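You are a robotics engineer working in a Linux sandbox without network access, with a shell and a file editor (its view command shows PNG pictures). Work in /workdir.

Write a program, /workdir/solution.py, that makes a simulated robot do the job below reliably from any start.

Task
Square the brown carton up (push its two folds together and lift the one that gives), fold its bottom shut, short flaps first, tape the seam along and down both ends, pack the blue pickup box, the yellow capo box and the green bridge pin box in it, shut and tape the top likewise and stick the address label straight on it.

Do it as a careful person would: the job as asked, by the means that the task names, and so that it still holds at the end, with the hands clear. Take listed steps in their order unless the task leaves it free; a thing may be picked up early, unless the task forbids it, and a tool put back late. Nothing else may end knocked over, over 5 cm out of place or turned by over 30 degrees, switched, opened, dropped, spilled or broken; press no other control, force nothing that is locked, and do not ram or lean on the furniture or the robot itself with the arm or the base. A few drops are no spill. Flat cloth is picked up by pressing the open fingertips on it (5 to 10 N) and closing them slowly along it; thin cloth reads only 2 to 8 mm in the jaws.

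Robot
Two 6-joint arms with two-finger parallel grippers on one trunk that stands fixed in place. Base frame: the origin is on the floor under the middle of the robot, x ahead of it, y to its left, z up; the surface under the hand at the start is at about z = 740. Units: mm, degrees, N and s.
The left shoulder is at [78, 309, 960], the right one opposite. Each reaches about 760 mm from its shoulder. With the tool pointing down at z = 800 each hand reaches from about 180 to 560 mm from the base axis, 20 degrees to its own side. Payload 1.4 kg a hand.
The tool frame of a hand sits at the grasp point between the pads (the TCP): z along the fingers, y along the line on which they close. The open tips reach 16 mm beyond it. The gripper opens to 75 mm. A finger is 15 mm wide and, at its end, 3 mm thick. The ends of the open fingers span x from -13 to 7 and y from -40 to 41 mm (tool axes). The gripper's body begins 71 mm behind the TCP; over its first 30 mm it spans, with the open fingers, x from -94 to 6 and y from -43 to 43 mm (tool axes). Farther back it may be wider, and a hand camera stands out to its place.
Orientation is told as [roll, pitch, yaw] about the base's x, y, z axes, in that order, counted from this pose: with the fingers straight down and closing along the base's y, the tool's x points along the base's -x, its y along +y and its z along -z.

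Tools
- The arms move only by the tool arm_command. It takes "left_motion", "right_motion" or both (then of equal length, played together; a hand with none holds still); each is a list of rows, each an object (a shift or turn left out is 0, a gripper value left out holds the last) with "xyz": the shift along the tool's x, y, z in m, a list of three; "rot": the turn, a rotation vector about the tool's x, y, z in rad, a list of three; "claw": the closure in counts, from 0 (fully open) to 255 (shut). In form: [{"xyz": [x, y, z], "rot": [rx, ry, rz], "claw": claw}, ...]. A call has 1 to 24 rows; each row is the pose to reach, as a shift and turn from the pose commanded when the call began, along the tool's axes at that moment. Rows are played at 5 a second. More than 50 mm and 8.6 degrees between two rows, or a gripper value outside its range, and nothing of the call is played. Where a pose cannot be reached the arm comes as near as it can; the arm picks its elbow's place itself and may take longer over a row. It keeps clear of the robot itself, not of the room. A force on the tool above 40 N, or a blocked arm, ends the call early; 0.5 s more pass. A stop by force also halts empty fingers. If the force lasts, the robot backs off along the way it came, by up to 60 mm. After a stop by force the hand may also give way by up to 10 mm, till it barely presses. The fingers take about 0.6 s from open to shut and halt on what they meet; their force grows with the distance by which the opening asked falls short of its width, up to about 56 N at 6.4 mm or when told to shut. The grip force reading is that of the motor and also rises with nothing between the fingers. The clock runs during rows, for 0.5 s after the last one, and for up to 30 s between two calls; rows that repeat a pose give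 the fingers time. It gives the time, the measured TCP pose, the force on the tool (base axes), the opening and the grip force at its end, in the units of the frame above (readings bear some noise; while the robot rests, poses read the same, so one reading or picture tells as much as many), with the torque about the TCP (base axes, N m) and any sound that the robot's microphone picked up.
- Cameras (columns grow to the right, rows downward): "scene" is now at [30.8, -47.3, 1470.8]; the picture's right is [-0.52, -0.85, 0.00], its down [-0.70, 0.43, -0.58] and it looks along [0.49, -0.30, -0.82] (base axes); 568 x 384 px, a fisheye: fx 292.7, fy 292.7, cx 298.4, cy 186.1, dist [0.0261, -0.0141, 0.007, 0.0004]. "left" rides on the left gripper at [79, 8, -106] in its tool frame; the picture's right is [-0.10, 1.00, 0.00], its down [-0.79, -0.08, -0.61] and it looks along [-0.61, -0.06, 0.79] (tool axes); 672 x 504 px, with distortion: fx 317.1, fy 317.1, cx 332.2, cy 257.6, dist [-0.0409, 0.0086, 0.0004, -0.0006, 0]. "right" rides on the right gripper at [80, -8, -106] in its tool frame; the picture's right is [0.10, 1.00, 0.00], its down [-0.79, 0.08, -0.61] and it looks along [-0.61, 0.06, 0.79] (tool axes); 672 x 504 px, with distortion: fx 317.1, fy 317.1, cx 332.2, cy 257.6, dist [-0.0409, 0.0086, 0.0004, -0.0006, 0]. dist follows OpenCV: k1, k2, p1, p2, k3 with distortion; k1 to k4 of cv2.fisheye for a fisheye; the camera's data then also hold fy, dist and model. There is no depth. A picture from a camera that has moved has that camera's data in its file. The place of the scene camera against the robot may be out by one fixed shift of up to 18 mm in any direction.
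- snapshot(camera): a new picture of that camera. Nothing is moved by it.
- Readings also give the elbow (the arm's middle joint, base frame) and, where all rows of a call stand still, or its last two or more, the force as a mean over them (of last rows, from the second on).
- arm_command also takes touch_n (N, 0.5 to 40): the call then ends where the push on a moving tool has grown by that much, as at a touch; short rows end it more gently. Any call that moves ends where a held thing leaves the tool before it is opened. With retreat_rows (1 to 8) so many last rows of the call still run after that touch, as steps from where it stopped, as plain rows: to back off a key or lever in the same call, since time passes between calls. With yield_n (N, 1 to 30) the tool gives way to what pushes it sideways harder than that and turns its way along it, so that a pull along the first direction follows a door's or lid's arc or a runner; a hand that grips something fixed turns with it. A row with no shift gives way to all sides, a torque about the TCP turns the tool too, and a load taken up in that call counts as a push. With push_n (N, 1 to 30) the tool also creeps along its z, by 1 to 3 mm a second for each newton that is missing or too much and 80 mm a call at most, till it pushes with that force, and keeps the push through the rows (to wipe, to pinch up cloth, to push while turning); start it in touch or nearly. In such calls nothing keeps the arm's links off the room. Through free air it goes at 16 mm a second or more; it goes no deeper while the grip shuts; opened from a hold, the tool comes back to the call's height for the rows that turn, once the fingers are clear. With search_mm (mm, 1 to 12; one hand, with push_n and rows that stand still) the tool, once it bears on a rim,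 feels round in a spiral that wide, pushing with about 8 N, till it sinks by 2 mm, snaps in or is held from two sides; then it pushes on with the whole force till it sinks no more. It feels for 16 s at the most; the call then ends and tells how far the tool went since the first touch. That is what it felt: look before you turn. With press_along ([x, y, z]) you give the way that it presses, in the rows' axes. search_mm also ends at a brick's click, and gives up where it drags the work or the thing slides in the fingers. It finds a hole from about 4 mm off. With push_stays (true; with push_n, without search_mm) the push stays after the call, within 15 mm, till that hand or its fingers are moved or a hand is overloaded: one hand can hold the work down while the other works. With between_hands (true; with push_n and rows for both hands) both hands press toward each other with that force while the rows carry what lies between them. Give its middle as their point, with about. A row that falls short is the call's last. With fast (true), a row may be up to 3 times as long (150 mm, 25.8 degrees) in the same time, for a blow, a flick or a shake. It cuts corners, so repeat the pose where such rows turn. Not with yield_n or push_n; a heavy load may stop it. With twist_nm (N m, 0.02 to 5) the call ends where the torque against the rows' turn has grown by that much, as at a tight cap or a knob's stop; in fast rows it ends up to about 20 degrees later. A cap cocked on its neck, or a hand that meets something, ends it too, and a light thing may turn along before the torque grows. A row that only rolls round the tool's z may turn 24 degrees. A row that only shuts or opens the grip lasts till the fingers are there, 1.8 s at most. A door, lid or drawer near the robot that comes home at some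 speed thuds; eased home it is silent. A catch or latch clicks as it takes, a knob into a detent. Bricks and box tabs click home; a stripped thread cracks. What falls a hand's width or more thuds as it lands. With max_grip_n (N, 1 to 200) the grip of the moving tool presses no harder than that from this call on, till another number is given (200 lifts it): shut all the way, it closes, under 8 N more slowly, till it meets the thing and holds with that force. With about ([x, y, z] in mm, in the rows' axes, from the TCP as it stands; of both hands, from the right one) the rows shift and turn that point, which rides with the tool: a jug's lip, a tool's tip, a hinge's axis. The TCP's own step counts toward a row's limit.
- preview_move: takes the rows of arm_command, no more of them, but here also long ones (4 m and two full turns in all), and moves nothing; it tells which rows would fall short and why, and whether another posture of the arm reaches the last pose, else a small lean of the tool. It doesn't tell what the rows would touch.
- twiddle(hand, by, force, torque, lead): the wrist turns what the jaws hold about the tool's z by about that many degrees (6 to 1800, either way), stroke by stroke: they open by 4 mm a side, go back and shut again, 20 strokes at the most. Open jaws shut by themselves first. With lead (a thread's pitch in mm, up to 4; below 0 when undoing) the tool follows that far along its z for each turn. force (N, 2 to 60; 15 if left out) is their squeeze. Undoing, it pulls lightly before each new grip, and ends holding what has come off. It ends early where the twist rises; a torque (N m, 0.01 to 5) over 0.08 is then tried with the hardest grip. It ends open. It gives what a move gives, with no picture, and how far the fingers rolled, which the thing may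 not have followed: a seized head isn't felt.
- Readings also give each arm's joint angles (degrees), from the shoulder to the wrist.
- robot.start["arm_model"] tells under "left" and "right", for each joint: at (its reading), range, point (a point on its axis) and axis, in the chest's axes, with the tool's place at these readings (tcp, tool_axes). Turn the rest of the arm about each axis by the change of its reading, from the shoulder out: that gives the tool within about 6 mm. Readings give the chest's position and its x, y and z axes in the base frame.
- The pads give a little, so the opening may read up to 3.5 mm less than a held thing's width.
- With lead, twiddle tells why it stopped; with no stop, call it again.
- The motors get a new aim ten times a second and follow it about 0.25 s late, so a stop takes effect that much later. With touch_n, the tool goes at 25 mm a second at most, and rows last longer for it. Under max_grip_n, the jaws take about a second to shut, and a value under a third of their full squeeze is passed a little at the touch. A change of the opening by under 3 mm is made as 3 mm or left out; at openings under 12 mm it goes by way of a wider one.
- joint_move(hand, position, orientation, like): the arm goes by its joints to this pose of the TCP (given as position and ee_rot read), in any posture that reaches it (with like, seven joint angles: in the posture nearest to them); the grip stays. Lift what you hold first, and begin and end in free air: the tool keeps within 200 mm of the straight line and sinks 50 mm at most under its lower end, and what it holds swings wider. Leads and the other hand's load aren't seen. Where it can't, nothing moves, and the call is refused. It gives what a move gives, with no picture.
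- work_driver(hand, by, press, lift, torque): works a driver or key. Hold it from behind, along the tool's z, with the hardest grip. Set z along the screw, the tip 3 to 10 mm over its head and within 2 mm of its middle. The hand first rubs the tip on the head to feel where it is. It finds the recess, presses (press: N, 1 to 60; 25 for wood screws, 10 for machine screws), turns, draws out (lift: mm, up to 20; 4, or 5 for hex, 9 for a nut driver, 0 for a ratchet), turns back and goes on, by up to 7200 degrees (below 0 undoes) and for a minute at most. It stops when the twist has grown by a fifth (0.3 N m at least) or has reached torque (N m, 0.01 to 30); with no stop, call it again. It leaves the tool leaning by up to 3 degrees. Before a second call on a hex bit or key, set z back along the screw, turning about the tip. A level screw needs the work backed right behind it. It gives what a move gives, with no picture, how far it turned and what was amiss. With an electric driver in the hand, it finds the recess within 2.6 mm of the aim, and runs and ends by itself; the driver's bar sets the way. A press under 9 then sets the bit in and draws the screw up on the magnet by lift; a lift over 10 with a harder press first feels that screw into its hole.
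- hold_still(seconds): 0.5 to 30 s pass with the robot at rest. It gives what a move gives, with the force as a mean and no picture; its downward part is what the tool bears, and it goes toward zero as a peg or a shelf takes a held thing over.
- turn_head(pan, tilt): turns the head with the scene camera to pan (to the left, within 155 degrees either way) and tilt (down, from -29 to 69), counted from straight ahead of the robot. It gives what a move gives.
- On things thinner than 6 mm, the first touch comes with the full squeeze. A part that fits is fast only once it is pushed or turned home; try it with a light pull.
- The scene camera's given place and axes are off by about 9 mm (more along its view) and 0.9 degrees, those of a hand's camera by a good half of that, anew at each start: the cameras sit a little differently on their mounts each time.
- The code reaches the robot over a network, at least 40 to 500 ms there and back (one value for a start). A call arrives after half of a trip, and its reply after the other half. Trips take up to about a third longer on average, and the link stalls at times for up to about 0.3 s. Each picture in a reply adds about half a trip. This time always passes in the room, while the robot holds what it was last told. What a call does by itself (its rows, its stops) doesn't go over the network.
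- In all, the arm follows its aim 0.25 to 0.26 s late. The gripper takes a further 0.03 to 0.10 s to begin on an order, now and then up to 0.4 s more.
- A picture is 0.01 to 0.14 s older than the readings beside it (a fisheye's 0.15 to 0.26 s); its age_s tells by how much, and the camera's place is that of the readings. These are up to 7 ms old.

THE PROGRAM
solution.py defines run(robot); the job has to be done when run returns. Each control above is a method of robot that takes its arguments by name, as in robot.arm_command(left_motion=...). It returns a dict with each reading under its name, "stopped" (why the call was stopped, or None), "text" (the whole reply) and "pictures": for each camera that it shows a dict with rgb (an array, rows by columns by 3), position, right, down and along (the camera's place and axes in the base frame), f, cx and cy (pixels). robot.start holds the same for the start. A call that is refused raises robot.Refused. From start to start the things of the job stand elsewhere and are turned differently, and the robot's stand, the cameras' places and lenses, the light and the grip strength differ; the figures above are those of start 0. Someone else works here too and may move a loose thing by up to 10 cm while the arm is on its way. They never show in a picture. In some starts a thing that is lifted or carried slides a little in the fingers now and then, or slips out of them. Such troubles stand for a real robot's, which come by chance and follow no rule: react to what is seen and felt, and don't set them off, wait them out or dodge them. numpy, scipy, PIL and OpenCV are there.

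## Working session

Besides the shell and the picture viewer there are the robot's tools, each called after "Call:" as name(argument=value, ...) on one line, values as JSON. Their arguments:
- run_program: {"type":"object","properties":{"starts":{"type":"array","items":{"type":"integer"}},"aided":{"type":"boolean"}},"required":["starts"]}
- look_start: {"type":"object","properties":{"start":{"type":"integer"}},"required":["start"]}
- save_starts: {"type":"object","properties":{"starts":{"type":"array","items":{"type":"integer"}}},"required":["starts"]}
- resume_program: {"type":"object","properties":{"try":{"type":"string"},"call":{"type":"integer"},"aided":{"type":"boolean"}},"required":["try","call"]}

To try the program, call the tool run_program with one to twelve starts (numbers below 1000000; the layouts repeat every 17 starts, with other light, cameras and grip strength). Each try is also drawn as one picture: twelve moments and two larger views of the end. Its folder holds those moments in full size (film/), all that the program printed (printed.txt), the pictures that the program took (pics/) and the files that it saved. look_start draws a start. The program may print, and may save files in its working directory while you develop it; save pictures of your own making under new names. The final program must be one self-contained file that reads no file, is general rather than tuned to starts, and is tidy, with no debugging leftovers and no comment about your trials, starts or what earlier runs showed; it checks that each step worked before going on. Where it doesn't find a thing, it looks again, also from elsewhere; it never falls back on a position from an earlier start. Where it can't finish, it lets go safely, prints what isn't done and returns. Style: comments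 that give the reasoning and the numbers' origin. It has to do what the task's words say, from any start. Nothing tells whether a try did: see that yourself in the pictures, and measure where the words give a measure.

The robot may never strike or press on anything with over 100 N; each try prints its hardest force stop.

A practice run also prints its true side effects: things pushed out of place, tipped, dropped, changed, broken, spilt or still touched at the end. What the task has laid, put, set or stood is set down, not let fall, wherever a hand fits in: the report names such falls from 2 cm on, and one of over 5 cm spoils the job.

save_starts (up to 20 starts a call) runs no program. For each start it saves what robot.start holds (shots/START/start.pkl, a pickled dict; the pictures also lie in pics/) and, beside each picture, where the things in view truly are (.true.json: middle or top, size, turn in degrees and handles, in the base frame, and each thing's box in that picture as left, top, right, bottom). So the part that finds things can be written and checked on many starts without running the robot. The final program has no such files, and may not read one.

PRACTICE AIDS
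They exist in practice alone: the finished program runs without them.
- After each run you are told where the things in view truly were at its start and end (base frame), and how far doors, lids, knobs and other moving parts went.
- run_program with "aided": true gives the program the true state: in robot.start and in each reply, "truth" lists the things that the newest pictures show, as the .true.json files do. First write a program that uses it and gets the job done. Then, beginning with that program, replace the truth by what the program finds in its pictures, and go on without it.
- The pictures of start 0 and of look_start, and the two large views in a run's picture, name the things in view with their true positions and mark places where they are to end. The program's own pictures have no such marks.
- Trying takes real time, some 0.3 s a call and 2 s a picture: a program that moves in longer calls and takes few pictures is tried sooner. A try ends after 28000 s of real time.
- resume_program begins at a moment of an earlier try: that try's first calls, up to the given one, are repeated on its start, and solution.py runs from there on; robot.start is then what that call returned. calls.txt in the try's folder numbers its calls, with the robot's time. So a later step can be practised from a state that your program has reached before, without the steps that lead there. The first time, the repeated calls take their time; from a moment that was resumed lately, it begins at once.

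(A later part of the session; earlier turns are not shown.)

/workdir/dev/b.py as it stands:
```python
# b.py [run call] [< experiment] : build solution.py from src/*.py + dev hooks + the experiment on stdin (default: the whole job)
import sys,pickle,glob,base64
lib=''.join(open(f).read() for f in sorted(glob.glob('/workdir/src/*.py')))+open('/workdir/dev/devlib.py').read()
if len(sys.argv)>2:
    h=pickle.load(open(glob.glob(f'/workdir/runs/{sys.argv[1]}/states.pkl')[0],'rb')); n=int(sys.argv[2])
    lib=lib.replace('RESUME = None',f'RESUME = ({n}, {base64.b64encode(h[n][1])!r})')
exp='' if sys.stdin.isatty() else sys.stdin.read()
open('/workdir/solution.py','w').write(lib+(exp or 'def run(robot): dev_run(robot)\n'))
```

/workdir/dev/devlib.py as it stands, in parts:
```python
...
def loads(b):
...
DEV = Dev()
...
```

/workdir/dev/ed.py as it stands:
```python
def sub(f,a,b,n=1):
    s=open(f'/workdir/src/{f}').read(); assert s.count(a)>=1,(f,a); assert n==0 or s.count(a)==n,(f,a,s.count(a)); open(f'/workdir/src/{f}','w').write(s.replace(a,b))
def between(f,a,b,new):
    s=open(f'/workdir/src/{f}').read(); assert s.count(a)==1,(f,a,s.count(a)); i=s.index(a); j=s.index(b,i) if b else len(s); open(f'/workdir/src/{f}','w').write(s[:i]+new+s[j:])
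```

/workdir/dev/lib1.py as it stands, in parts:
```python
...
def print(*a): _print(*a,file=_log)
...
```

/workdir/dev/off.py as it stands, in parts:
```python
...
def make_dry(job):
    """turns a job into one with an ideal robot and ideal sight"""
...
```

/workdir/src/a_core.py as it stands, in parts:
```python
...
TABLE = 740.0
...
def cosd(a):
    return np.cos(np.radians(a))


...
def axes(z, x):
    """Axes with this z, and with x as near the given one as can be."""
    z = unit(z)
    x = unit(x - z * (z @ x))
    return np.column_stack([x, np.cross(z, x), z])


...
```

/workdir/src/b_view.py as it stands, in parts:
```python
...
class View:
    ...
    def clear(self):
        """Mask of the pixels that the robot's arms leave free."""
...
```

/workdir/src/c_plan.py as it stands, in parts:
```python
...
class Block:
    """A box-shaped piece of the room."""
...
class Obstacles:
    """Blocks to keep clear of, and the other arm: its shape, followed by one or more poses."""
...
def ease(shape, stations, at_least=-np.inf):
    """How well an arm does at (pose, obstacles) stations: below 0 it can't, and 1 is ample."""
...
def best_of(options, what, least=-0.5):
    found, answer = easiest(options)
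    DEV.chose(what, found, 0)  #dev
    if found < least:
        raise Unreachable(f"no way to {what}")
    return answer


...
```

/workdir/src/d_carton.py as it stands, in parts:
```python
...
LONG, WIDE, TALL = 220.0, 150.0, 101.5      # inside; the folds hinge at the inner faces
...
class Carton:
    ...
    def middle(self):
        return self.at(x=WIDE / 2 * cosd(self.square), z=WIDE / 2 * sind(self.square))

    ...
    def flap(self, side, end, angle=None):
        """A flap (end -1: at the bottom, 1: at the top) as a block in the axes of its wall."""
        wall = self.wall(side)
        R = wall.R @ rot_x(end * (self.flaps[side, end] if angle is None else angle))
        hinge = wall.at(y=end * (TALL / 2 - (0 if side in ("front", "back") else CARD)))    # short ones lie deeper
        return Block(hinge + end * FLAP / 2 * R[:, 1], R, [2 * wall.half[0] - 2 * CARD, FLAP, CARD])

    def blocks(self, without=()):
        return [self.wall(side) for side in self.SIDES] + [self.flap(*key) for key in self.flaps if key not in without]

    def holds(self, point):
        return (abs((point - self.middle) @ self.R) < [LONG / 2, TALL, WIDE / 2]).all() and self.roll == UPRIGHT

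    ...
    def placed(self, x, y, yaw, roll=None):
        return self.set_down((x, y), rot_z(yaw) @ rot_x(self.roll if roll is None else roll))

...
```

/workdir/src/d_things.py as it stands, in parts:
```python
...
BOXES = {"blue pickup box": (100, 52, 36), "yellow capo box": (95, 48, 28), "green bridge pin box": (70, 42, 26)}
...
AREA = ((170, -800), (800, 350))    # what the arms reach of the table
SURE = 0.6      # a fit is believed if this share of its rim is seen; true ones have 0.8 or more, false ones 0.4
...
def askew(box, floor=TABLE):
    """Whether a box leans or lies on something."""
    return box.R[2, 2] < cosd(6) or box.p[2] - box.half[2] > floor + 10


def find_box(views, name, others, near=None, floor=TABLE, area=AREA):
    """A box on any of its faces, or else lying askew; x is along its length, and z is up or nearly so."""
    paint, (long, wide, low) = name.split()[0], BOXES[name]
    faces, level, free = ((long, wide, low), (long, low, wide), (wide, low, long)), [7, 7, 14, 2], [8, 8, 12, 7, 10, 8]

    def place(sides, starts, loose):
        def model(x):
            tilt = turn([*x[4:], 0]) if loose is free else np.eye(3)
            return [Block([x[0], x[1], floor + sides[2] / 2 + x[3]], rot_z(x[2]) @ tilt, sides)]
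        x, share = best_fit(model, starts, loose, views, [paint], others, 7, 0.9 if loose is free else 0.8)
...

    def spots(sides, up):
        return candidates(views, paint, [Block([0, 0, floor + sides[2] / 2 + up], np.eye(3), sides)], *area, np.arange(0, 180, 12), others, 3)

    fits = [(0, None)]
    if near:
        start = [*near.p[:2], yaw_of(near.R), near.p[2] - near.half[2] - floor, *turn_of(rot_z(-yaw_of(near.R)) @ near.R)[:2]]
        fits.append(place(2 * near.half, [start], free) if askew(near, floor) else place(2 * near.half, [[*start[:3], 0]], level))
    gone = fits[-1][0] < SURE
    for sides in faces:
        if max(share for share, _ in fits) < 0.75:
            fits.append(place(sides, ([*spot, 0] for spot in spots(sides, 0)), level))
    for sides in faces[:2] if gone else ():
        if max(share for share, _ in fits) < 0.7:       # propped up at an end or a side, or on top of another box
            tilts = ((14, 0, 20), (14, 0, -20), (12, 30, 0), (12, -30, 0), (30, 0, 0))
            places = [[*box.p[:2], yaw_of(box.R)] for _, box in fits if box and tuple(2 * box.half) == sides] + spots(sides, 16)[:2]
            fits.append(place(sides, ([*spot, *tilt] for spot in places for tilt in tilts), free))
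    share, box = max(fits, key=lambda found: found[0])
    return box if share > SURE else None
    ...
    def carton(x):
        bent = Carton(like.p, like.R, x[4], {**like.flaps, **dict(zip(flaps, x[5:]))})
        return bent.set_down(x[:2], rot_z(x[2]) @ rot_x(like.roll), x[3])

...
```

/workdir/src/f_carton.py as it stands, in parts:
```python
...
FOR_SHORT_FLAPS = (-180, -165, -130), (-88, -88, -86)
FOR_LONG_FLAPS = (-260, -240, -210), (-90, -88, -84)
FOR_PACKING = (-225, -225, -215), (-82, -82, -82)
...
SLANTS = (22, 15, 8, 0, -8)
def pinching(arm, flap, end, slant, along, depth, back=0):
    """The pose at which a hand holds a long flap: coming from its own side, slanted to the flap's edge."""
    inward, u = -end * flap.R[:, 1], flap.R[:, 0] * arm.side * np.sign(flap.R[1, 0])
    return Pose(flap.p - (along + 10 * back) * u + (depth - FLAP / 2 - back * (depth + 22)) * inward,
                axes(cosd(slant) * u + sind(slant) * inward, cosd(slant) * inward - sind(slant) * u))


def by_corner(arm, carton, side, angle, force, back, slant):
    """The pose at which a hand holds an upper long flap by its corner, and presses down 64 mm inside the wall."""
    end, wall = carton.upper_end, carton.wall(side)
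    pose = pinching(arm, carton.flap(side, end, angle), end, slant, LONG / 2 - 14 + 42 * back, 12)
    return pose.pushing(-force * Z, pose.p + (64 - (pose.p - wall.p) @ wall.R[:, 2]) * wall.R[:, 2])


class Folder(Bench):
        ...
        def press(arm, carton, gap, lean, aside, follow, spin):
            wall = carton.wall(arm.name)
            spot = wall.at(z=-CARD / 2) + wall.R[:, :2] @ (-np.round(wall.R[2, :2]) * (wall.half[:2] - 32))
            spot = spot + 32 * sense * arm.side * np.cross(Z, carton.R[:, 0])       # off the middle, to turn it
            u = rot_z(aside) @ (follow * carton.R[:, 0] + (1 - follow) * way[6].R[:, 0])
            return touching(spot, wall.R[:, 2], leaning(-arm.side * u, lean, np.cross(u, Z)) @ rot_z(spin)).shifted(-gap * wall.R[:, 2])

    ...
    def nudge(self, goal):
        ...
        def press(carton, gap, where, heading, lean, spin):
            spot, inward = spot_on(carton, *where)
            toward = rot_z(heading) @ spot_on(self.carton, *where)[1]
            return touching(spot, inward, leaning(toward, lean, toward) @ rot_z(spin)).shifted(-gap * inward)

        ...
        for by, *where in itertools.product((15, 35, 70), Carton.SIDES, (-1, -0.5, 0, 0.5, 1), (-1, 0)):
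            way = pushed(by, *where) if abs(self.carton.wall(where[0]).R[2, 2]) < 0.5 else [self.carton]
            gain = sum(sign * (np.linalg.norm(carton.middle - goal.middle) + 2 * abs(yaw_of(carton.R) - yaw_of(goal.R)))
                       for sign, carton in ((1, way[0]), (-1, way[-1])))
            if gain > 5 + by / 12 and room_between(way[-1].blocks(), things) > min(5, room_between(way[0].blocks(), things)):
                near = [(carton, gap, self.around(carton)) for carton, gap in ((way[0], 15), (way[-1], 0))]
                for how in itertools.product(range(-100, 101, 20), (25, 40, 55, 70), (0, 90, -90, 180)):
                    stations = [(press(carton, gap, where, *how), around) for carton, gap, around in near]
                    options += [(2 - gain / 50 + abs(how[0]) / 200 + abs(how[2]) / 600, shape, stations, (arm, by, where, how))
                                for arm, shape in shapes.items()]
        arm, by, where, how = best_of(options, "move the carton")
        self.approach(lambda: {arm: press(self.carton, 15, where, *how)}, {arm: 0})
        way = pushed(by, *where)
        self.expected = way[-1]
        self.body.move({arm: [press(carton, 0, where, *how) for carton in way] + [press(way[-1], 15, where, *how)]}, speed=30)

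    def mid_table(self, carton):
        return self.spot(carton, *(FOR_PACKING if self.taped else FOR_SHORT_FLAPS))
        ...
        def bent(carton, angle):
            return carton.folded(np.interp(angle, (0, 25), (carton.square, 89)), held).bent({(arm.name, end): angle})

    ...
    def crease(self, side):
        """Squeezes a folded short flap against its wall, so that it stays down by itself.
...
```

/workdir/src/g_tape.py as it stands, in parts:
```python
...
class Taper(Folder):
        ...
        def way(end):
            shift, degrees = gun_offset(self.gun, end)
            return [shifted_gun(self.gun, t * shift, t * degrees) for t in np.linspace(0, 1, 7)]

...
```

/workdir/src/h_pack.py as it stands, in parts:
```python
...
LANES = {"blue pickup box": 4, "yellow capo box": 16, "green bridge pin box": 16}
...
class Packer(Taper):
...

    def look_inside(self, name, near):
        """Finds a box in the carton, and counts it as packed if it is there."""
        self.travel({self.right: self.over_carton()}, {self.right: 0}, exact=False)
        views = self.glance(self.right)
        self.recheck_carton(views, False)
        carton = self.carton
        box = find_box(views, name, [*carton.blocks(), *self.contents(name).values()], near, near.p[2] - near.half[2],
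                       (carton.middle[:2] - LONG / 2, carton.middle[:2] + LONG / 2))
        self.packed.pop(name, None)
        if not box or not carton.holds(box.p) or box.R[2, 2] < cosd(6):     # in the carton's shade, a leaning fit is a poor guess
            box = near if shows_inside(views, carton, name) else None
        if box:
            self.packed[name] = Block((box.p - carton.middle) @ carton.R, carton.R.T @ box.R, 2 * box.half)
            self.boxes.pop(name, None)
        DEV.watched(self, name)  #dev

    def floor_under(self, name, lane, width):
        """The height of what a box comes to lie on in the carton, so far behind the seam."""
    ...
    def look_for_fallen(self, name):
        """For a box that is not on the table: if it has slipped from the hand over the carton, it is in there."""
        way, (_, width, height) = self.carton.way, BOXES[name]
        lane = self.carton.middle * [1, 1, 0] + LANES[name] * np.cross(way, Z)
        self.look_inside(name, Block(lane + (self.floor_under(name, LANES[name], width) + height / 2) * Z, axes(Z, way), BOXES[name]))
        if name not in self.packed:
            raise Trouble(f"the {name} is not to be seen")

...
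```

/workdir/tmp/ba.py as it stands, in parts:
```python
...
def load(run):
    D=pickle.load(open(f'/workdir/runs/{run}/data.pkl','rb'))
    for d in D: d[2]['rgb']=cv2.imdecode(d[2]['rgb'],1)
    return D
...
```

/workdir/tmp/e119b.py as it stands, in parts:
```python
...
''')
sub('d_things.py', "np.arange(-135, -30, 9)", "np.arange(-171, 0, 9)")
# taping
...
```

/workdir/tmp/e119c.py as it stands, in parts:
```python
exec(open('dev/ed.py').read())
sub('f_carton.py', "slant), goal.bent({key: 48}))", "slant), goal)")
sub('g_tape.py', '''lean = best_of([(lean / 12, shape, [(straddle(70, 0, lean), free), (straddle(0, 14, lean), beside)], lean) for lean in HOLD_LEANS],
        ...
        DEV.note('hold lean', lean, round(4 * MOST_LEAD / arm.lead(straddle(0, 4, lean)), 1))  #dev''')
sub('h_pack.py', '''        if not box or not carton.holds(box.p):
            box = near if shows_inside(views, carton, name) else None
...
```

```bash
cd /workdir && export OMP_NUM_THREADS=1 OPENBLAS_NUM_THREADS=1 && cat > tmp/lf2.py <<'EOF'
from off import *
DEV.f=open('/dev/null','w')
st=pickle.load(open('/workdir/runs/119_start157/states.pkl','rb'))
j=make_dry(loads(st[int(sys.argv[1])][1])['job']); c=j.carton; end=c.upper_end; j.gun=None; j.boxes={}
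shape, fixed = j.shape(j.left, 30), Obstacles([])
def full(carton,side):
    before=Obstacles(carton.blocks([(side,end)]))
    return max((round(ease(shape,[(by_corner(j.left,carton,side,*step,slant), before) for step in ((None, 0, 1), (None, 0, 0), (35, 8, 0), (55, 8, 0))]+[(by_corner(j.left,carton,side,88,8,0,slant),Obstacles([]))]),1),slant) for slant in SLANTS)
class Stop(Exception): pass
log=[]
DEV.chose=lambda what,found,*a: log.append(found)
def appr(*a,**k): raise Stop
j.approach=appr
def cr(k):
    j.carton=k; log.clear()
    for s in ('left','right'):
        try: j.crease(s)
        except (Stop,Unreachable): pass
    return min(log)
holder=j.shape(j.right,30); c0=c.placed(417,-165,-88)
def hold(k):
    key=(k.near_side,end); P=[(q,Obstacles(q.blocks([key]))) for q in (c0,k)]
    return max(ease(holder,[(pinching(j.right,q.flap(*key),end,*h,18,b),a) for q,a in P for b in (0,1)]) for h in itertools.product((22,38,55,72,90),(70,88,97)))
for x in (370,395,420,445):
  for y in (-260,-230,-200):
    out=[]
    for yaw in (-108,-102,-96,-88):
        k=c.placed(x,y,yaw); k2=k.bent({(k.far_side,end):45}); a,b=full(k,k.far_side),full(k2,k.near_side)
        out.append(f'{yaw}: far{a[0]:4.1f}/{a[1]:2d} near{b[0]:4.1f}/{b[1]:2d} cr{cr(k):4.1f} h{hold(k):4.1f}|')
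    print(x,y,*out,flush=True)
EOF
(dev/py tmp/lf2.py 224 > tmp/a.txt 2>&1 & dev/py tmp/lf2.py 714 > tmp/b.txt 2>&1; wait); cat tmp/a.txt; echo; cat tmp/b.txt
```

```text
370 -260 -108: far 1.0/ 8 near 1.0/ 0 cr 1.0 h 0.5| -102: far 0.9/ 8 near 1.0/ 8 cr 1.0 h 0.4| -96: far 0.7/ 0 near 1.0/15 cr 1.0 h 0.3| -88: far 0.5/-8 near 1.0/15 cr 1.0 h 0.4|
370 -230 -108: far 0.9/ 8 near 1.0/ 0 cr 1.0 h 0.5| -102: far 0.8/ 0 near 1.0/ 8 cr 1.0 h 0.5| -96: far 0.5/ 0 near 1.0/15 cr 1.0 h 0.4| -88: far 0.2/-8 near 1.0/15 cr 1.0 h 0.4|
370 -200 -108: far 0.7/ 0 near 1.0/ 0 cr 1.0 h 0.5| -102: far 0.5/ 0 near 1.0/ 8 cr 1.0 h 0.5| -96: far 0.2/ 0 near 1.0/15 cr 1.0 h 0.5| -88: far-0.3/-8 near 1.0/15 cr 1.0 h 0.4|
395 -260 -108: far 0.9/ 0 near 1.0/ 0 cr 1.0 h 0.5| -102: far 1.0/ 8 near 1.0/ 8 cr 1.0 h 0.4| -96: far 0.9/ 8 near 1.0/15 cr 1.0 h 0.4| -88: far 0.7/ 0 near 1.0/15 cr 1.0 h 0.4|
395 -230 -108: far 0.8/ 0 near 1.0/ 0 cr 1.0 h 0.5| -102: far 0.9/ 0 near 1.0/ 8 cr 1.0 h 0.5| -96: far 0.7/ 0 near 1.0/15 cr 1.0 h 0.4| -88: far 0.5/-8 near 1.0/15 cr 1.0 h 0.4|
395 -200 -108: far 0.9/ 8 near 0.8/ 0 cr 0.9 h 0.5| -102: far 0.8/ 0 near 1.0/ 0 cr 0.9 h 0.5| -96: far 0.5/ 0 near 1.0/ 8 cr 1.0 h 0.5| -88: far 0.2/-8 near 1.0/15 cr 1.0 h 0.4|
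420 -260 -108: far-0.9/-8 near 1.0/ 0 cr 0.9 h 0.5| -102: far 0.9/ 0 near 1.0/ 8 cr 1.0 h 0.5| -96: far 1.0/15 near 1.0/15 cr 1.0 h 0.4| -88: far 0.9/ 0 near 1.0/15 cr 1.0 h 0.4|
420 -230 -108: far 0.8/ 0 near 1.0/ 0 cr 0.9 h 0.5| -102: far 1.0/ 8 near 1.0/ 8 cr 0.9 h 0.5| -96: far 0.9/ 0 near 1.0/15 cr 1.0 h 0.4| -88: far 0.6/ 0 near 1.0/15 cr 1.0 h 0.4|
420 -200 -108: far 0.5/ 0 near 0.7/ 0 cr 0.9 h 0.5| -102: far 0.9/ 8 near 1.0/ 0 cr 0.9 h 0.5| -96: far 0.7/ 0 near 1.0/ 8 cr 0.9 h 0.5| -88: far 0.4/ 0 near 1.0/15 cr 1.0 h 0.4|
445 -260 -108: far-3.6/ 0 near 1.0/ 0 cr 0.9 h 0.5| -102: far 0.4/-8 near 1.0/ 8 cr 0.9 h 0.4| -96: far 1.0/ 8 near 1.0/15 cr 0.9 h 0.3| -88: far 1.0/15 near 1.0/15 cr 1.0 h 0.3|
445 -230 -108: far-1.6/ 0 near 0.8/ 0 cr 0.9 h 0.5| -102: far 0.9/ 0 near 1.0/ 0 cr 0.9 h 0.5| -96: far 1.0/ 8 near 1.0/ 8 cr 0.9 h 0.4| -88: far 0.9/ 0 near 1.0/15 cr 1.0 h 0.3|
445 -200 -108: far 0.3/ 0 near 0.6/ 0 cr 0.9 h 0.5| -102: far 0.9/ 0 near 1.0/ 0 cr 0.9 h 0.5| -96: far 0.9/ 8 near 1.0/ 8 cr 0.9 h 0.5| -88: far 0.6/ 0 near 1.0/15 cr 0.9 h 0.3|

370 -260 -108: far 0.6/ 0 near 1.0/ 0 cr 1.0 h 1.0| -102: far 0.2/ 0 near 0.7/ 0 cr 1.0 h 1.0| -96: far-0.8/ 0 near 0.4/ 0 cr 1.0 h 1.0| -88: far-2.3/-8 near 0.2/ 8 cr 1.0 h 1.0|
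370 -230 -108: far 0.3/ 0 near 0.8/ 0 cr 1.0 h 1.0| -102: far-0.7/ 0 near 0.5/ 0 cr 1.0 h 1.0| -96: far-2.9/ 0 near 0.2/ 8 cr 1.0 h 1.0| -88: far-4.5/-8 near 0.2/ 8 cr 1.0 h 1.0|
370 -200 -108: far-0.0/ 0 near 0.6/ 0 cr 1.0 h 1.0| -102: far-2.5/ 0 near 0.2/ 8 cr 1.0 h 1.0| -96: far-4.9/ 0 near 0.2/ 8 cr 1.0 h 1.0| -88: far-6.7/-8 near 0.0/ 8 cr 1.0 h 1.0|
395 -260 -108: far 1.0/ 0 near 1.0/ 0 cr 1.0 h 1.0| -102: far 0.5/ 0 near 0.9/ 0 cr 1.0 h 1.0| -96: far 0.2/ 0 near 0.6/ 0 cr 1.0 h 1.0| -88: far-0.8/-8 near 0.3/ 0 cr 1.0 h 1.0|
395 -230 -108: far 0.6/ 0 near 1.0/ 0 cr 1.0 h 1.0| -102: far 0.2/ 0 near 0.7/ 0 cr 1.0 h 1.0| -96: far-1.0/ 0 near 0.4/ 0 cr 1.0 h 1.0| -88: far-3.0/-8 near 0.2/ 8 cr 1.0 h 1.0|
395 -200 -108: far 0.3/ 0 near 0.8/ 0 cr 1.0 h 1.0| -102: far-0.5/ 0 near 0.5/ 0 cr 1.0 h 1.0| -96: far-2.9/ 0 near 0.2/ 8 cr 1.0 h 1.0| -88: far-5.1/-8 near 0.2/ 8 cr 1.0 h 1.0|
420 -260 -108: far 0.1/ 0 near 1.0/ 0 cr 1.0 h 1.0| -102: far 0.9/ 0 near 1.0/ 0 cr 1.0 h 1.0| -96: far 0.5/ 0 near 0.9/ 0 cr 1.0 h 1.0| -88: far 0.1/ 0 near 0.6/ 0 cr 1.0 h 1.0|
420 -230 -108: far 0.7/ 0 near 1.0/ 0 cr 1.0 h 1.0| -102: far 0.6/ 0 near 1.0/ 0 cr 1.0 h 1.0| -96: far 0.2/ 0 near 0.6/ 0 cr 1.0 h 1.0| -88: far-1.3/-8 near 0.3/ 0 cr 1.0 h 1.0|
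420 -200 -108: far 0.5/ 0 near 0.7/ 0 cr 1.0 h 1.0| -102: far 0.3/ 0 near 0.8/ 0 cr 1.0 h 1.0| -96: far-0.8/ 0 near 0.4/ 0 cr 1.0 h 1.0| -88: far-3.5/-8 near 0.2/ 8 cr 1.0 h 1.0|
445 -260 -108: far-2.6/ 0 near 1.0/ 0 cr 1.0 h 1.0| -102: far 0.8/ 0 near 1.0/ 0 cr 1.0 h 1.0| -96: far 0.8/ 0 near 1.0/ 0 cr 1.0 h 1.0| -88: far 0.4/ 0 near 0.8/ 0 cr 1.0 h 1.0|
445 -230 -108: far-0.7/ 0 near 0.9/ 0 cr 1.0 h 1.0| -102: far 0.9/ 0 near 1.0/ 0 cr 1.0 h 1.0| -96: far 0.5/ 0 near 0.9/ 0 cr 1.0 h 1.0| -88: far 0.1/-8 near 0.5/ 0 cr 1.0 h 1.0|
445 -200 -108: far 0.4/ 0 near 0.6/ 0 cr 1.0 h 1.0| -102: far 0.6/ 0 near 1.0/ 0 cr 1.0 h 1.0| -96: far 0.2/ 0 near 0.7/ 0 cr 1.0 h 1.0| -88: far-1.6/ 0 near 0.3/ 0 cr 1.0 h 1.0|
```

```bash
cd /workdir && sed -n '/== .* make room #1/,/== .* pack the green/p' runs/119_start152/log.txt | grep -v "^route\|^carton\|^label\|^gun\|dry spot\|box green" | cut -c1-200 | head -70; echo; grep -B12 -A3 "TROUBLE" runs/119_start163/log.txt | cut -c1-220
```

```text
== 515 make room #1 (918 s)
recheck 0.87 [-1.6 -2.1  1.8]
   518 close [416 -225 795] y-83 r90 sq88 FB90 FT-3 RB90 BB90 LB90 | err [1 -1 2] [0 0 0] sq1 
box blue pickup box [100.  52.  36.] [ 419.4 -224.8   96.7   -1.2] 0.92
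   518 blue pickup box  err [1 1 -3] in carton [1 -30 -2] yaw 180 tilt 0 age 0
recheck 0.85 [-5.3 -1.9 -0.2]
   524 close [411 -227 795] y-84 r90 sq88 FB90 FT-3 RB90 BB90 LB90 | err [2 -2 2] [0 0 0] sq0 
box blue pickup box [100.  52.  36.] [ 358.4 -234.7   95.7    0.1] 0.47
box blue pickup box (100, 52, 36) [ 358.2 -234.6   95.5    0. ] 0.47
box blue pickup box (100, 36, 52) [ 359.6 -241.6   96.4    0.4] 0.6
box blue pickup box (52, 36, 100) [ 372.3 -236.7   96.6   -0.7] 0.42
box blue pickup box (100, 52, 36) [ 364.  -244.4   96.2   22.3   -0.2   -5.1] 0.73
box blue pickup box (100, 36, 52) [ 364.5 -235.    94.9   13.    -7.2   -6.6] 0.72
   524 blue pickup box  err [3 -10 20] in carton [2 -30 51] yaw 181 tilt 0 age 0
box yellow capo box [95. 48. 28.] [358.  105.8 133.6   0.8] 0.91
   528 watch [412 -224 793] y-83 r90 sq88 FB90 FT-4 RB90 BB90 LB90 | err [3 1 0] [0 0 0] sq0 
== 528 pack the yellow capo box #1 (942 s)
choose pack the yellow capo box -0.4 [7, -1, 4] station 0/4 room 27 q[5 29 116 22 91 91] gap -6 to 15 [365 -242 783] by [7 -47 -27 0]
528 TROUBLE no way to pack the yellow capo box
box yellow capo box [95. 48. 28.] [357.6 105.8 133.4   0.5] 0.9
   543 watch [411 -224 793] y-83 r90 sq88 FB90 FT-3 RB90 BB90 LB90 | err [2 1 1] [0 0 0] sq0 
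== 543 place the carton to pack the yellow capo box #1 (962 s)
choose slide the carton 1.0 [40, 0, 1, 0] 
choose slide the carton 1.0 [32, -15, 1, 0] 
recheck 0.9 [-2.4 -1.7  1.9]
   550 close [409 -226 795] y-83 r90 sq87 FB90 FT-3 RB90 BB90 LB90 | err [-1 -1 3] [0 0 0] sq-0 
box yellow capo box [95. 48. 28.] [357.9 106.2 133.5   0.7] 0.92
   561 watch [452 -220 793] y-77 r90 sq87 FB90 FT-4 RB90 BB90 LB90 | err [2 1 0] [0 0 0] sq0 
== 561 pack the yellow capo box #2 (991 s)
choose pack the yellow capo box -0.4 [7, 1, 4] station 0/4 room 33 q[5 37 103 28 90 85] gap -6 to 15 [407 -243 783] by [7 -47 -27 0]
561 TROUBLE no way to pack the yellow capo box
box yellow capo box [95. 48. 28.] [357.  105.4 133.3   0.1] 0.89
   576 watch [451 -220 793] y-77 r90 sq87 FB90 FT-4 RB90 BB90 LB90 | err [1 0 0] [0 0 0] sq-0 
== 576 place the carton to pack the yellow capo box #2 (1011 s)
choose slide the carton 0.85 [40, 0, 1, 0] 
choose slide the carton 0.42 [32, 0, 1, 0] 
recheck 0.89 [-0.2 -0.2  1.9]
   581 close [451 -220 795] y-77 r90 sq88 FB90 FT-3 RB90 BB90 LB90 | err [1 0 2] [0 0 0] sq0 
box yellow capo box [95. 48. 28.] [358.1 106.4 133.6   0.2] 0.91
   595 watch [390 -222 793] y-95 r90 sq88 FB90 FT-4 RB90 BB90 LB90 | err [3 0 0] [0 0 0] sq0 
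== 595 pack the yellow capo box #3 (1046 s)
choose pack the yellow capo box -0.4 [7, 1, 4] station 0/4 room 15 q[6 24 124 19 92 103] gap -6 to 15 [341 -231 783] by [7 -47 -27 0]
595 TROUBLE no way to pack the yellow capo box
box yellow capo box [95. 48. 28.] [357.5 106.5 133.4   0.1] 0.92
   608 watch [389 -223 793] y-95 r90 sq88 FB90 FT-3 RB90 BB90 LB90 | err [1 0 1] [0 0 0] sq0 
== 608 place the carton to pack the yellow capo box #3 (1067 s)
choose slide the carton 1.0 [40, 0, 1, 0] 
choose slide the carton 0.75 [32, -15, 1, 0] 
recheck 0.89 [-1.8 -0.2  1.5]
   613 close [387 -223 795] y-95 r90 sq87 FB90 FT-3 RB90 BB90 LB90 | err [-1 0 2] [0 0 0] sq-1 
box yellow capo box [95. 48. 28.] [358.  106.2 133.6   0.6] 0.92
   627 watch [376 -224 793] y-82 r90 sq87 FB90 FT-4 RB90 BB90 LB90 | err [3 1 0] [0 0 0] sq0 
== 627 pack the yellow capo box #4 (1093 s)
choose pack the yellow capo box -0.4 [7, 1, 4] station 0/4 room 28 q[6 24 125 19 91 90] gap -6 to 15 [330 -244 783] by [7 -47 -27 0]
box yellow capo box [95. 48. 28.] [357.9 109.6 133.2   1.4] 0.91
   631 yellow capo box  err [1 2 1]
seize yellow capo box 46.8 25.2
recheck 0.82 [-1.1 -0.2  1.2]
   643 close [375 -225 794] y-82 r90 sq87 FB90 FT-3 RB90 BB90 LB90 | err [2 1 1] [0 0 0] sq0 
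above [-2.6 -0.2 -1.3]
down [-1.6  0.8  0.5]
recheck 0.95 [-0.5 -1.5  0.8]
   655 close [375 -226 795] y-82 r90 sq88 FB90 FT-3 RB90 BB90 LB90 | err [1 -1 2] [0 0 0] sq0 
box yellow capo box [95. 48. 28.] [ 391.7 -220.7   98.4   -1. ] 0.82
   655 yellow capo box  err [1 2 4] in carton [-1 -34 -17] yaw 180 tilt 0 age 0
   660 watch [375 -224 793] y-82 r90 sq88 FB90 FT-4 RB90 BB90 LB90 | err [2 1 1] [0 0 0] sq0 
== 660 pack the green bridge pin box #1 (1135 s)

dry spot 0.01 [417 -236 865] y-88 r90 sq90 
dry spot 0.33 [465 -183 865] y-50 r90 sq90 
dry gun spot (array([0., 0., 0.]), np.float64(0.0)) 0.0
dry spot 0.01 [417 -236 865] y-88 r270 sq88 
== 247 fold the back bottom flap #1 (478 s)
dry spot 0.37 [465 -183 865] y-50 r270 sq88 
choose hold a long flap 1.0 [15] 
route left 0.0 11 [13 13] 
recheck 0.86 [ 0.2  0.7 -2.3]
   250 close [417 -238 865] y-83 r270 sq87 RB87 BB-5 LB87 | err [0 1 -2] [0 0 0] sq-0 
seize flap 2.5 52.4
259 STOP stopped in row 21 (left hand): the arm was blocked; the commanded pose is now the measured one
259 TROUBLE stopped in row 21 (left hand): the arm was blocked; the commanded pose is now the measured one
route left 0.0 25 [13 13] 
route right 0.0 1 [13 13] 
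pinned left [-2.1  6.9  3.7] [-0.  -0.2 -0.2]
```

```bash
cd /workdir && export OMP_NUM_THREADS=1 OPENBLAS_NUM_THREADS=1 && grep -n "look_inside\|failed_grasps" src/*.py | cut -c1-150 && python3 - <<'EOF'
exec(open('dev/ed.py').read())
sub('f_carton.py', "FOR_LONG_FLAPS = (-260, -240, -210), (-90, -88, -84)", "FOR_LONG_FLAPS = (-260, -235, -210), (-104, -100, -94)")
sub('d_things.py', '''def find_box(views, name, others, near=None, floor=TABLE, area=AREA):
    """A box on any of its faces, or else lying askew; x is along its length, and z is up or nearly so."""''',
'''def find_box(views, name, others, near=None, floor=TABLE, area=AREA, tumbled=True):
    """A box, with x along its length and z up or nearly so. One that may have tumbled is also sought on its other faces, and askew."""''')
sub('d_things.py', '''    gone = fits[-1][0] < SURE
    for sides in faces:
''', '''    gone = fits[-1][0] < SURE and tumbled
    for sides in faces if tumbled else [2 * near.half]:
''')
sub('h_pack.py', "    def look_inside(self, name, near):", "    def look_inside(self, name, near, tumbled=False):")
sub('h_pack.py', "(carton.middle[:2] - LONG / 2, carton.middle[:2] + LONG / 2))", "(carton.middle[:2] - LONG / 2, carton.middle[:2] + LONG / 2), tumbled)")
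sub('h_pack.py', '''        if not box or not carton.holds(box.p) or box.R[2, 2] < cosd(6):     # in the carton's shade, a leaning fit is a poor guess
''', '''        if not box or not carton.holds(box.p):      # close under a wall, too little of it shows for a fit
''')
sub('h_pack.py', '''        self.look_inside(name, Block(lane + (self.floor_under(name, LANES[name], width) + height / 2) * Z, axes(Z, way), BOXES[name]))''',
'''        self.look_inside(name, Block(lane + (self.floor_under(name, LANES[name], width) + height / 2) * Z, axes(Z, way), BOXES[name]), True)''')
sub('f_carton.py', '''                    options += [(2 - gain / 50 + abs(how[0]) / 200 + abs(how[2]) / 600, shape, stations, (arm, by, where, how))
                                for arm, shape in shapes.items()]
        arm, by, where, how = best_of(options, "move the carton")
''', '''                    options += [(2 - gain / 50 + abs(how[0]) / 200 + abs(how[2]) / 600 + self.failed_grasps.count((arm, where[0], how[2])),
                                 shape, stations, (arm, by, where, how)) for arm, shape in shapes.items()]
        arm, by, where, how = best_of(options, "move the carton")
        self.failed_grasps.append((arm, where[0], how[2]))      # until it has come off
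''')
sub('f_carton.py', '''+ [press(way[-1], 15, where, *how)]}, speed=30)
''', '''+ [press(way[-1], 15, where, *how)]}, speed=30)
        self.failed_grasps = []
''')
sub('f_carton.py', "self.failed_grasps.count((arm, where[0], how[2]))", "self.failed_grasps.count((arm.name, where[0], how[2]))")
sub('f_carton.py', "self.failed_grasps.append((arm, where[0], how[2]))", "self.failed_grasps.append((arm.name, where[0], how[2]))")
EOF
python3 dev/b.py < /dev/null; (timeout 420 dev/py tmp/dry.py 4 8 7 > tmp/a.txt 2>&1 & timeout 420 dev/py tmp/dry.py 9 1 16 > tmp/b.txt 2>&1; wait); cat tmp/a.txt tmp/b.txt; for n in 4 8 7 9 1 16; do echo "-- $n"; grep "^== .*\(crease the left\|tape the\|place\|gun\)\|long flap\|TROUBLE" tmp/dry$n.txt | cut -c1-110 | sed 's/choose hold a long flap/  hold/; s/station.*//' | paste -s -d' '; done
```

```text
src/e_bench.py:61:        self.failed_grasps = []                 # of a thing that lies awkwardly
src/g_tape.py:140:                               0.4 * (self.failed_grasps.count(how[:2]) + self.failed_grasps.count(how[1:3])), how))
src/g_tape.py:158:        self.failed_grasps += [tuple(how[:2]), tuple(how[1:3])]     # until it has come off
src/g_tape.py:174:        self.failed_grasps = []
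src/h_pack.py:106:                failed = self.failed_grasps.count((name, arm.name, pitch // 20, flip))
src/h_pack.py:120:        self.failed_grasps.append((name, arm.name, how[0] // 20, 180 * (how[2] > 90)))      # until it has come off
src/h_pack.py:122:        self.failed_grasps = []
src/h_pack.py:141:    def look_inside(self, name, near):
src/h_pack.py:198:        self.look_inside(name, self.boxes[name])
src/h_pack.py:204:        self.look_inside(name, Block(lane + (self.floor_under(name, LANES[name], width) + height / 2) * Z, axes(Z, way), BOXES[name]
src/h_pack.py:211:        self.look_inside(name, self.contents()[name])
src/h_pack.py:226:        self.look_inside(name, Block(box.p + (box.half[1] - WIDE / 2 + 2 - middle) * far, box.R, 2 * box.half))
4 None 101 3990
8 None 135 4201
7 None 89 4198
9 None 121 4212
1 None 83 4098
16 None 63 4092
-- 4
== move the gun for the bottom #1 (3 s) [367 -97 748] y-89 r0 sq2  == crease the left bottom flap #1 (27 s) [405 -237 865] y-100 r270 sq89    hold 0.94 [8]    hold 1.0 [8]  == tape the bottom #1 (36 s) [417 -215 865] y-55 r270 sq89  == crease the left top flap #1 (73 s) [417 -232 792] y-107 r90 sq89    hold 0.85 [0]    hold 0.08 [8]  == tape the top #1 (90 s) [417 -215 792] y-55 r90 sq89  == put the gun back #1 (99 s) [417 -215 793] y-55 r90 sq89 
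-- 8
== move the gun for the bottom #1 (2 s) [325 -312 749] y-78 r0 sq2  == crease the left bottom flap #1 (54 s) [417 -232 865] y-99 r270 sq89    hold 1.0 [8]    hold 0.48 [15]  == tape the bottom #1 (60 s) [381 -244 865] y-60 r270 sq89  == crease the left top flap #1 (104 s) [381 -292 792] y-102 r90 sq89    hold 0.82 [15]    hold 0.82 [8]  == tape the top #1 (129 s) [393 -234 792] y-66 r90 sq89  == put the gun back #1 (134 s) [393 -234 792] y-66 r90 sq89 
-- 7
== move the gun for the bottom #1 (4 s) [530 -249 747] y-90 r0 sq1  == crease the left bottom flap #1 (32 s) [441 -222 865] y-97 r270 sq89    hold 1.0 [8]    hold 1.0 [8]  == tape the bottom #1 (42 s) [489 -180 865] y-50 r270 sq89  == crease the left top flap #1 (74 s) [441 -222 792] y-97 r90 sq89    hold 1.0 [15]    hold 0.82 [8]  == tape the top #1 (83 s) [489 -180 792] y-50 r90 sq89  == put the gun back #1 (87 s) [489 -180 792] y-50 r90 sq89 
-- 9
== move the gun for the bottom #1 (3 s) [292 -270 748] y-92 r0 sq3  == crease the left bottom flap #1 (45 s) [381 -247 865] y-102 r270 sq89    hold 1.0 [15]    hold 1.0 [8]  == place the carton to tape the bottom #1 (52 s) [381 -247 865] y-102 r270 sq89  == tape the bottom #1 (56 s) [357 -264 865] y-63 r270 sq89  == crease the left top flap #1 (94 s) [381 -247 792] y-102 r90 sq89    hold 0.21 [15]    hold -0.18 [22]  == tape the top #1 (113 s) [393 -234 792] y-62 r90 sq89 
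-- 1
== move the gun for the bottom #1 (1 s) [358 -283 747] y-93 r0 sq2  == crease the left bottom flap #1 (23 s) [417 -232 865] y-99 r270 sq89    hold 1.0 [8]    hold 1.0 [8]  == tape the bottom #1 (28 s) [405 -224 865] y-57 r270 sq89  == crease the left top flap #1 (59 s) [369 -267 792] y-103 r90 sq89    hold 0.81 [15]    hold 0.77 [8]  == tape the top #1 (76 s) [405 -224 792] y-57 r90 sq89  == put the gun back #1 (82 s) [405 -224 792] y-57 r90 sq89 
-- 16
== move the gun for the bottom #1 (1 s) [465 -162 748] y-79 r0 sq2  == move the gun for the bottom #2 (4 s) [465 -162 748] y-79 r0 sq2  == crease the left bottom flap #1 (20 s) [417 -232 865] y-99 r270 sq89    hold 1.0 [15]    hold 1.0 [8]  == tape the bottom #1 (25 s) [417 -215 865] y-55 r270 sq89  == crease the left top flap #1 (50 s) [417 -232 792] y-99 r90 sq89    hold 1.0 [0]    hold 0.59 [8]  == tape the top #1 (54 s) [429 -207 792] y-54 r90 sq89  == make room for the gun #1 (60 s) [429 -207 792] y-54 r90 sq89  == put the gun back #1 (62 s) [417 -161 792] y-88 r90 sq89 
```

```bash
cd /workdir && cp -r src bak/src_120 && cat dev/b.py && sed -n 1,140p src/a_core.py
```

```text
# b.py [run call] [< experiment] : build solution.py from src/*.py + dev hooks + the experiment on stdin (default: the whole job)
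import sys,pickle,glob,base64
lib=''.join(open(f).read() for f in sorted(glob.glob('/workdir/src/*.py')))+open('/workdir/dev/devlib.py').read()
if len(sys.argv)>2:
    h=pickle.load(open(glob.glob(f'/workdir/runs/{sys.argv[1]}/states.pkl')[0],'rb')); n=int(sys.argv[2])
    lib=lib.replace('RESUME = None',f'RESUME = ({n}, {base64.b64encode(h[n][1])!r})')
exp='' if sys.stdin.isatty() else sys.stdin.read()
open('/workdir/solution.py','w').write(lib+(exp or 'def run(robot): dev_run(robot)\n'))
import collections
import contextlib
import functools
import itertools
import pickle  #dev
import re

import cv2
import numpy as np
from scipy.optimize import least_squares
from scipy.spatial.distance import cdist
from scipy.spatial.transform import Rotation

X, Y, Z = np.eye(3)
NONE = np.zeros(3)
TABLE = 740.0


class Trouble(Exception):
    """A step did not come off, and going on would do harm."""


class Unreachable(Trouble):
    """No posture of the arm can do a step from where the things are."""


# ---------------------------------------------------------------- geometry

def unit(v):
    return np.asarray(v, float) / np.linalg.norm(v)


def cosd(a):
    return np.cos(np.radians(a))


def sind(a):
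    return np.sin(np.radians(a))


def atan2d(y, x):
    return np.degrees(np.arctan2(y, x))


def wrap(a, period=360):
    return (a + period / 2) % period - period / 2


def rot_x(a):
    c, s = cosd(a), sind(a)
    return np.array([[1, 0, 0], [0, c, -s], [0, s, c]])


def rot_y(a):
    c, s = cosd(a), sind(a)
    return np.array([[c, 0, s], [0, 1, 0], [-s, 0, c]])


def rot_z(a):
    c, s = cosd(a), sind(a)
    return np.array([[c, -s, 0], [s, c, 0], [0, 0, 1]])


def turn(vector):
    """The rotation about a vector by its length in degrees."""
    return cv2.Rodrigues(np.radians(np.asarray(vector, float)))[0]


def turn_of(R):
    return np.degrees(Rotation.from_matrix(R).as_rotvec())


def rpy(roll, pitch, yaw):
    """Tool axes for the robot's roll, pitch and yaw (all 0: fingers down)."""
    return rot_z(yaw) @ rot_y(pitch) @ rot_x(roll) @ np.diag([-1.0, 1.0, -1.0])


def axes(z, x):
    """Axes with this z, and with x as near the given one as can be."""
    z = unit(z)
    x = unit(x - z * (z @ x))
    return np.column_stack([x, np.cross(z, x), z])


def cross_matrix(v):
    return np.cross(np.eye(3), v[..., None, :])


# -------------------------------------------------------------------- arms

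# Lengths in mm, from robot.start["arm_model"] and matched to the pose readings.
UPPER_ARM, FOREARM, WRIST_LINK = 264.0, np.array([245.0, 0, 60]), 74.0
WRIST_TO_TCP = np.array([44.0, 0, 166.3])           # in tool axes
TOOL_IN_WRIST = np.array([[0, 0, 1.0], [0, 1, 0], [-1, 0, 0]])
JOINT_LOW = np.array([-148, -88, 20, -88, 2, -118.0])      # the elbow is straight at 14 degrees, and hard to steer there
JOINT_HIGH = np.array([173, 118, 175, 88, 178, 118.0])
STRETCH = 515.5     # from the shoulder to the wrist, with the elbow at 20 degrees
# The joints are springs (N m/rad: torque read over lag) with dry friction, which leaves
# each of them short of its aim by this many degrees.
JOINT_SPRING = np.array([80, 80, 80, 10, 10, 10.0])
JOINT_STICK = np.array([0.2, 0.62, 0.56, 0.42, 0.48, 0.36])
MOST_LEAD = 96.0    # an arm that stays about 113 mm short of its command counts as blocked; friction adds 10
TIP = 16.0          # the fingertips reach so far beyond the TCP
OPEN = 75.0


class Pose:
    """A place of the tool, with what it is to exert there: a force (N) and a moment (N m)."""

    def __init__(self, p, R, force=NONE, moment=NONE):
        self.p, self.R = np.array(p, float), R
        self.force, self.moment = np.array(force, float), np.array(moment, float)

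    def shifted(self, by):
        return Pose(self.p + by, self.R, self.force, self.moment)

    def pushing(self, force, at=None):
        """The same place with one more force, which acts at the given point."""
        lever = NONE if at is None else (at - self.p) / 1000
        return Pose(self.p, self.R, self.force + force, self.moment + np.cross(lever, force))

    def toward(self, other, t):
        R = self.R @ turn(t * turn_of(self.R.T @ other.R))
        return Pose(self.p + t * (other.p - self.p), R, self.force + t * (other.force - self.force),
                    self.moment + t * (other.moment - self.moment))

    def apart(self, other):
        return np.linalg.norm(other.p - self.p), np.linalg.norm(turn_of(self.R.T @ other.R))


def tip_at(point, R):
    return Pose(point - TIP * R[:, 2], R)


class Arm:
    """One arm: its geometry, its errors as calibrated, and what it was last told."""

    def __init__(self, name):
        self.name, self.side = name, 1 if name == "right" else -1
        self.base = np.array([60.0, -300 * self.side, 960])
```

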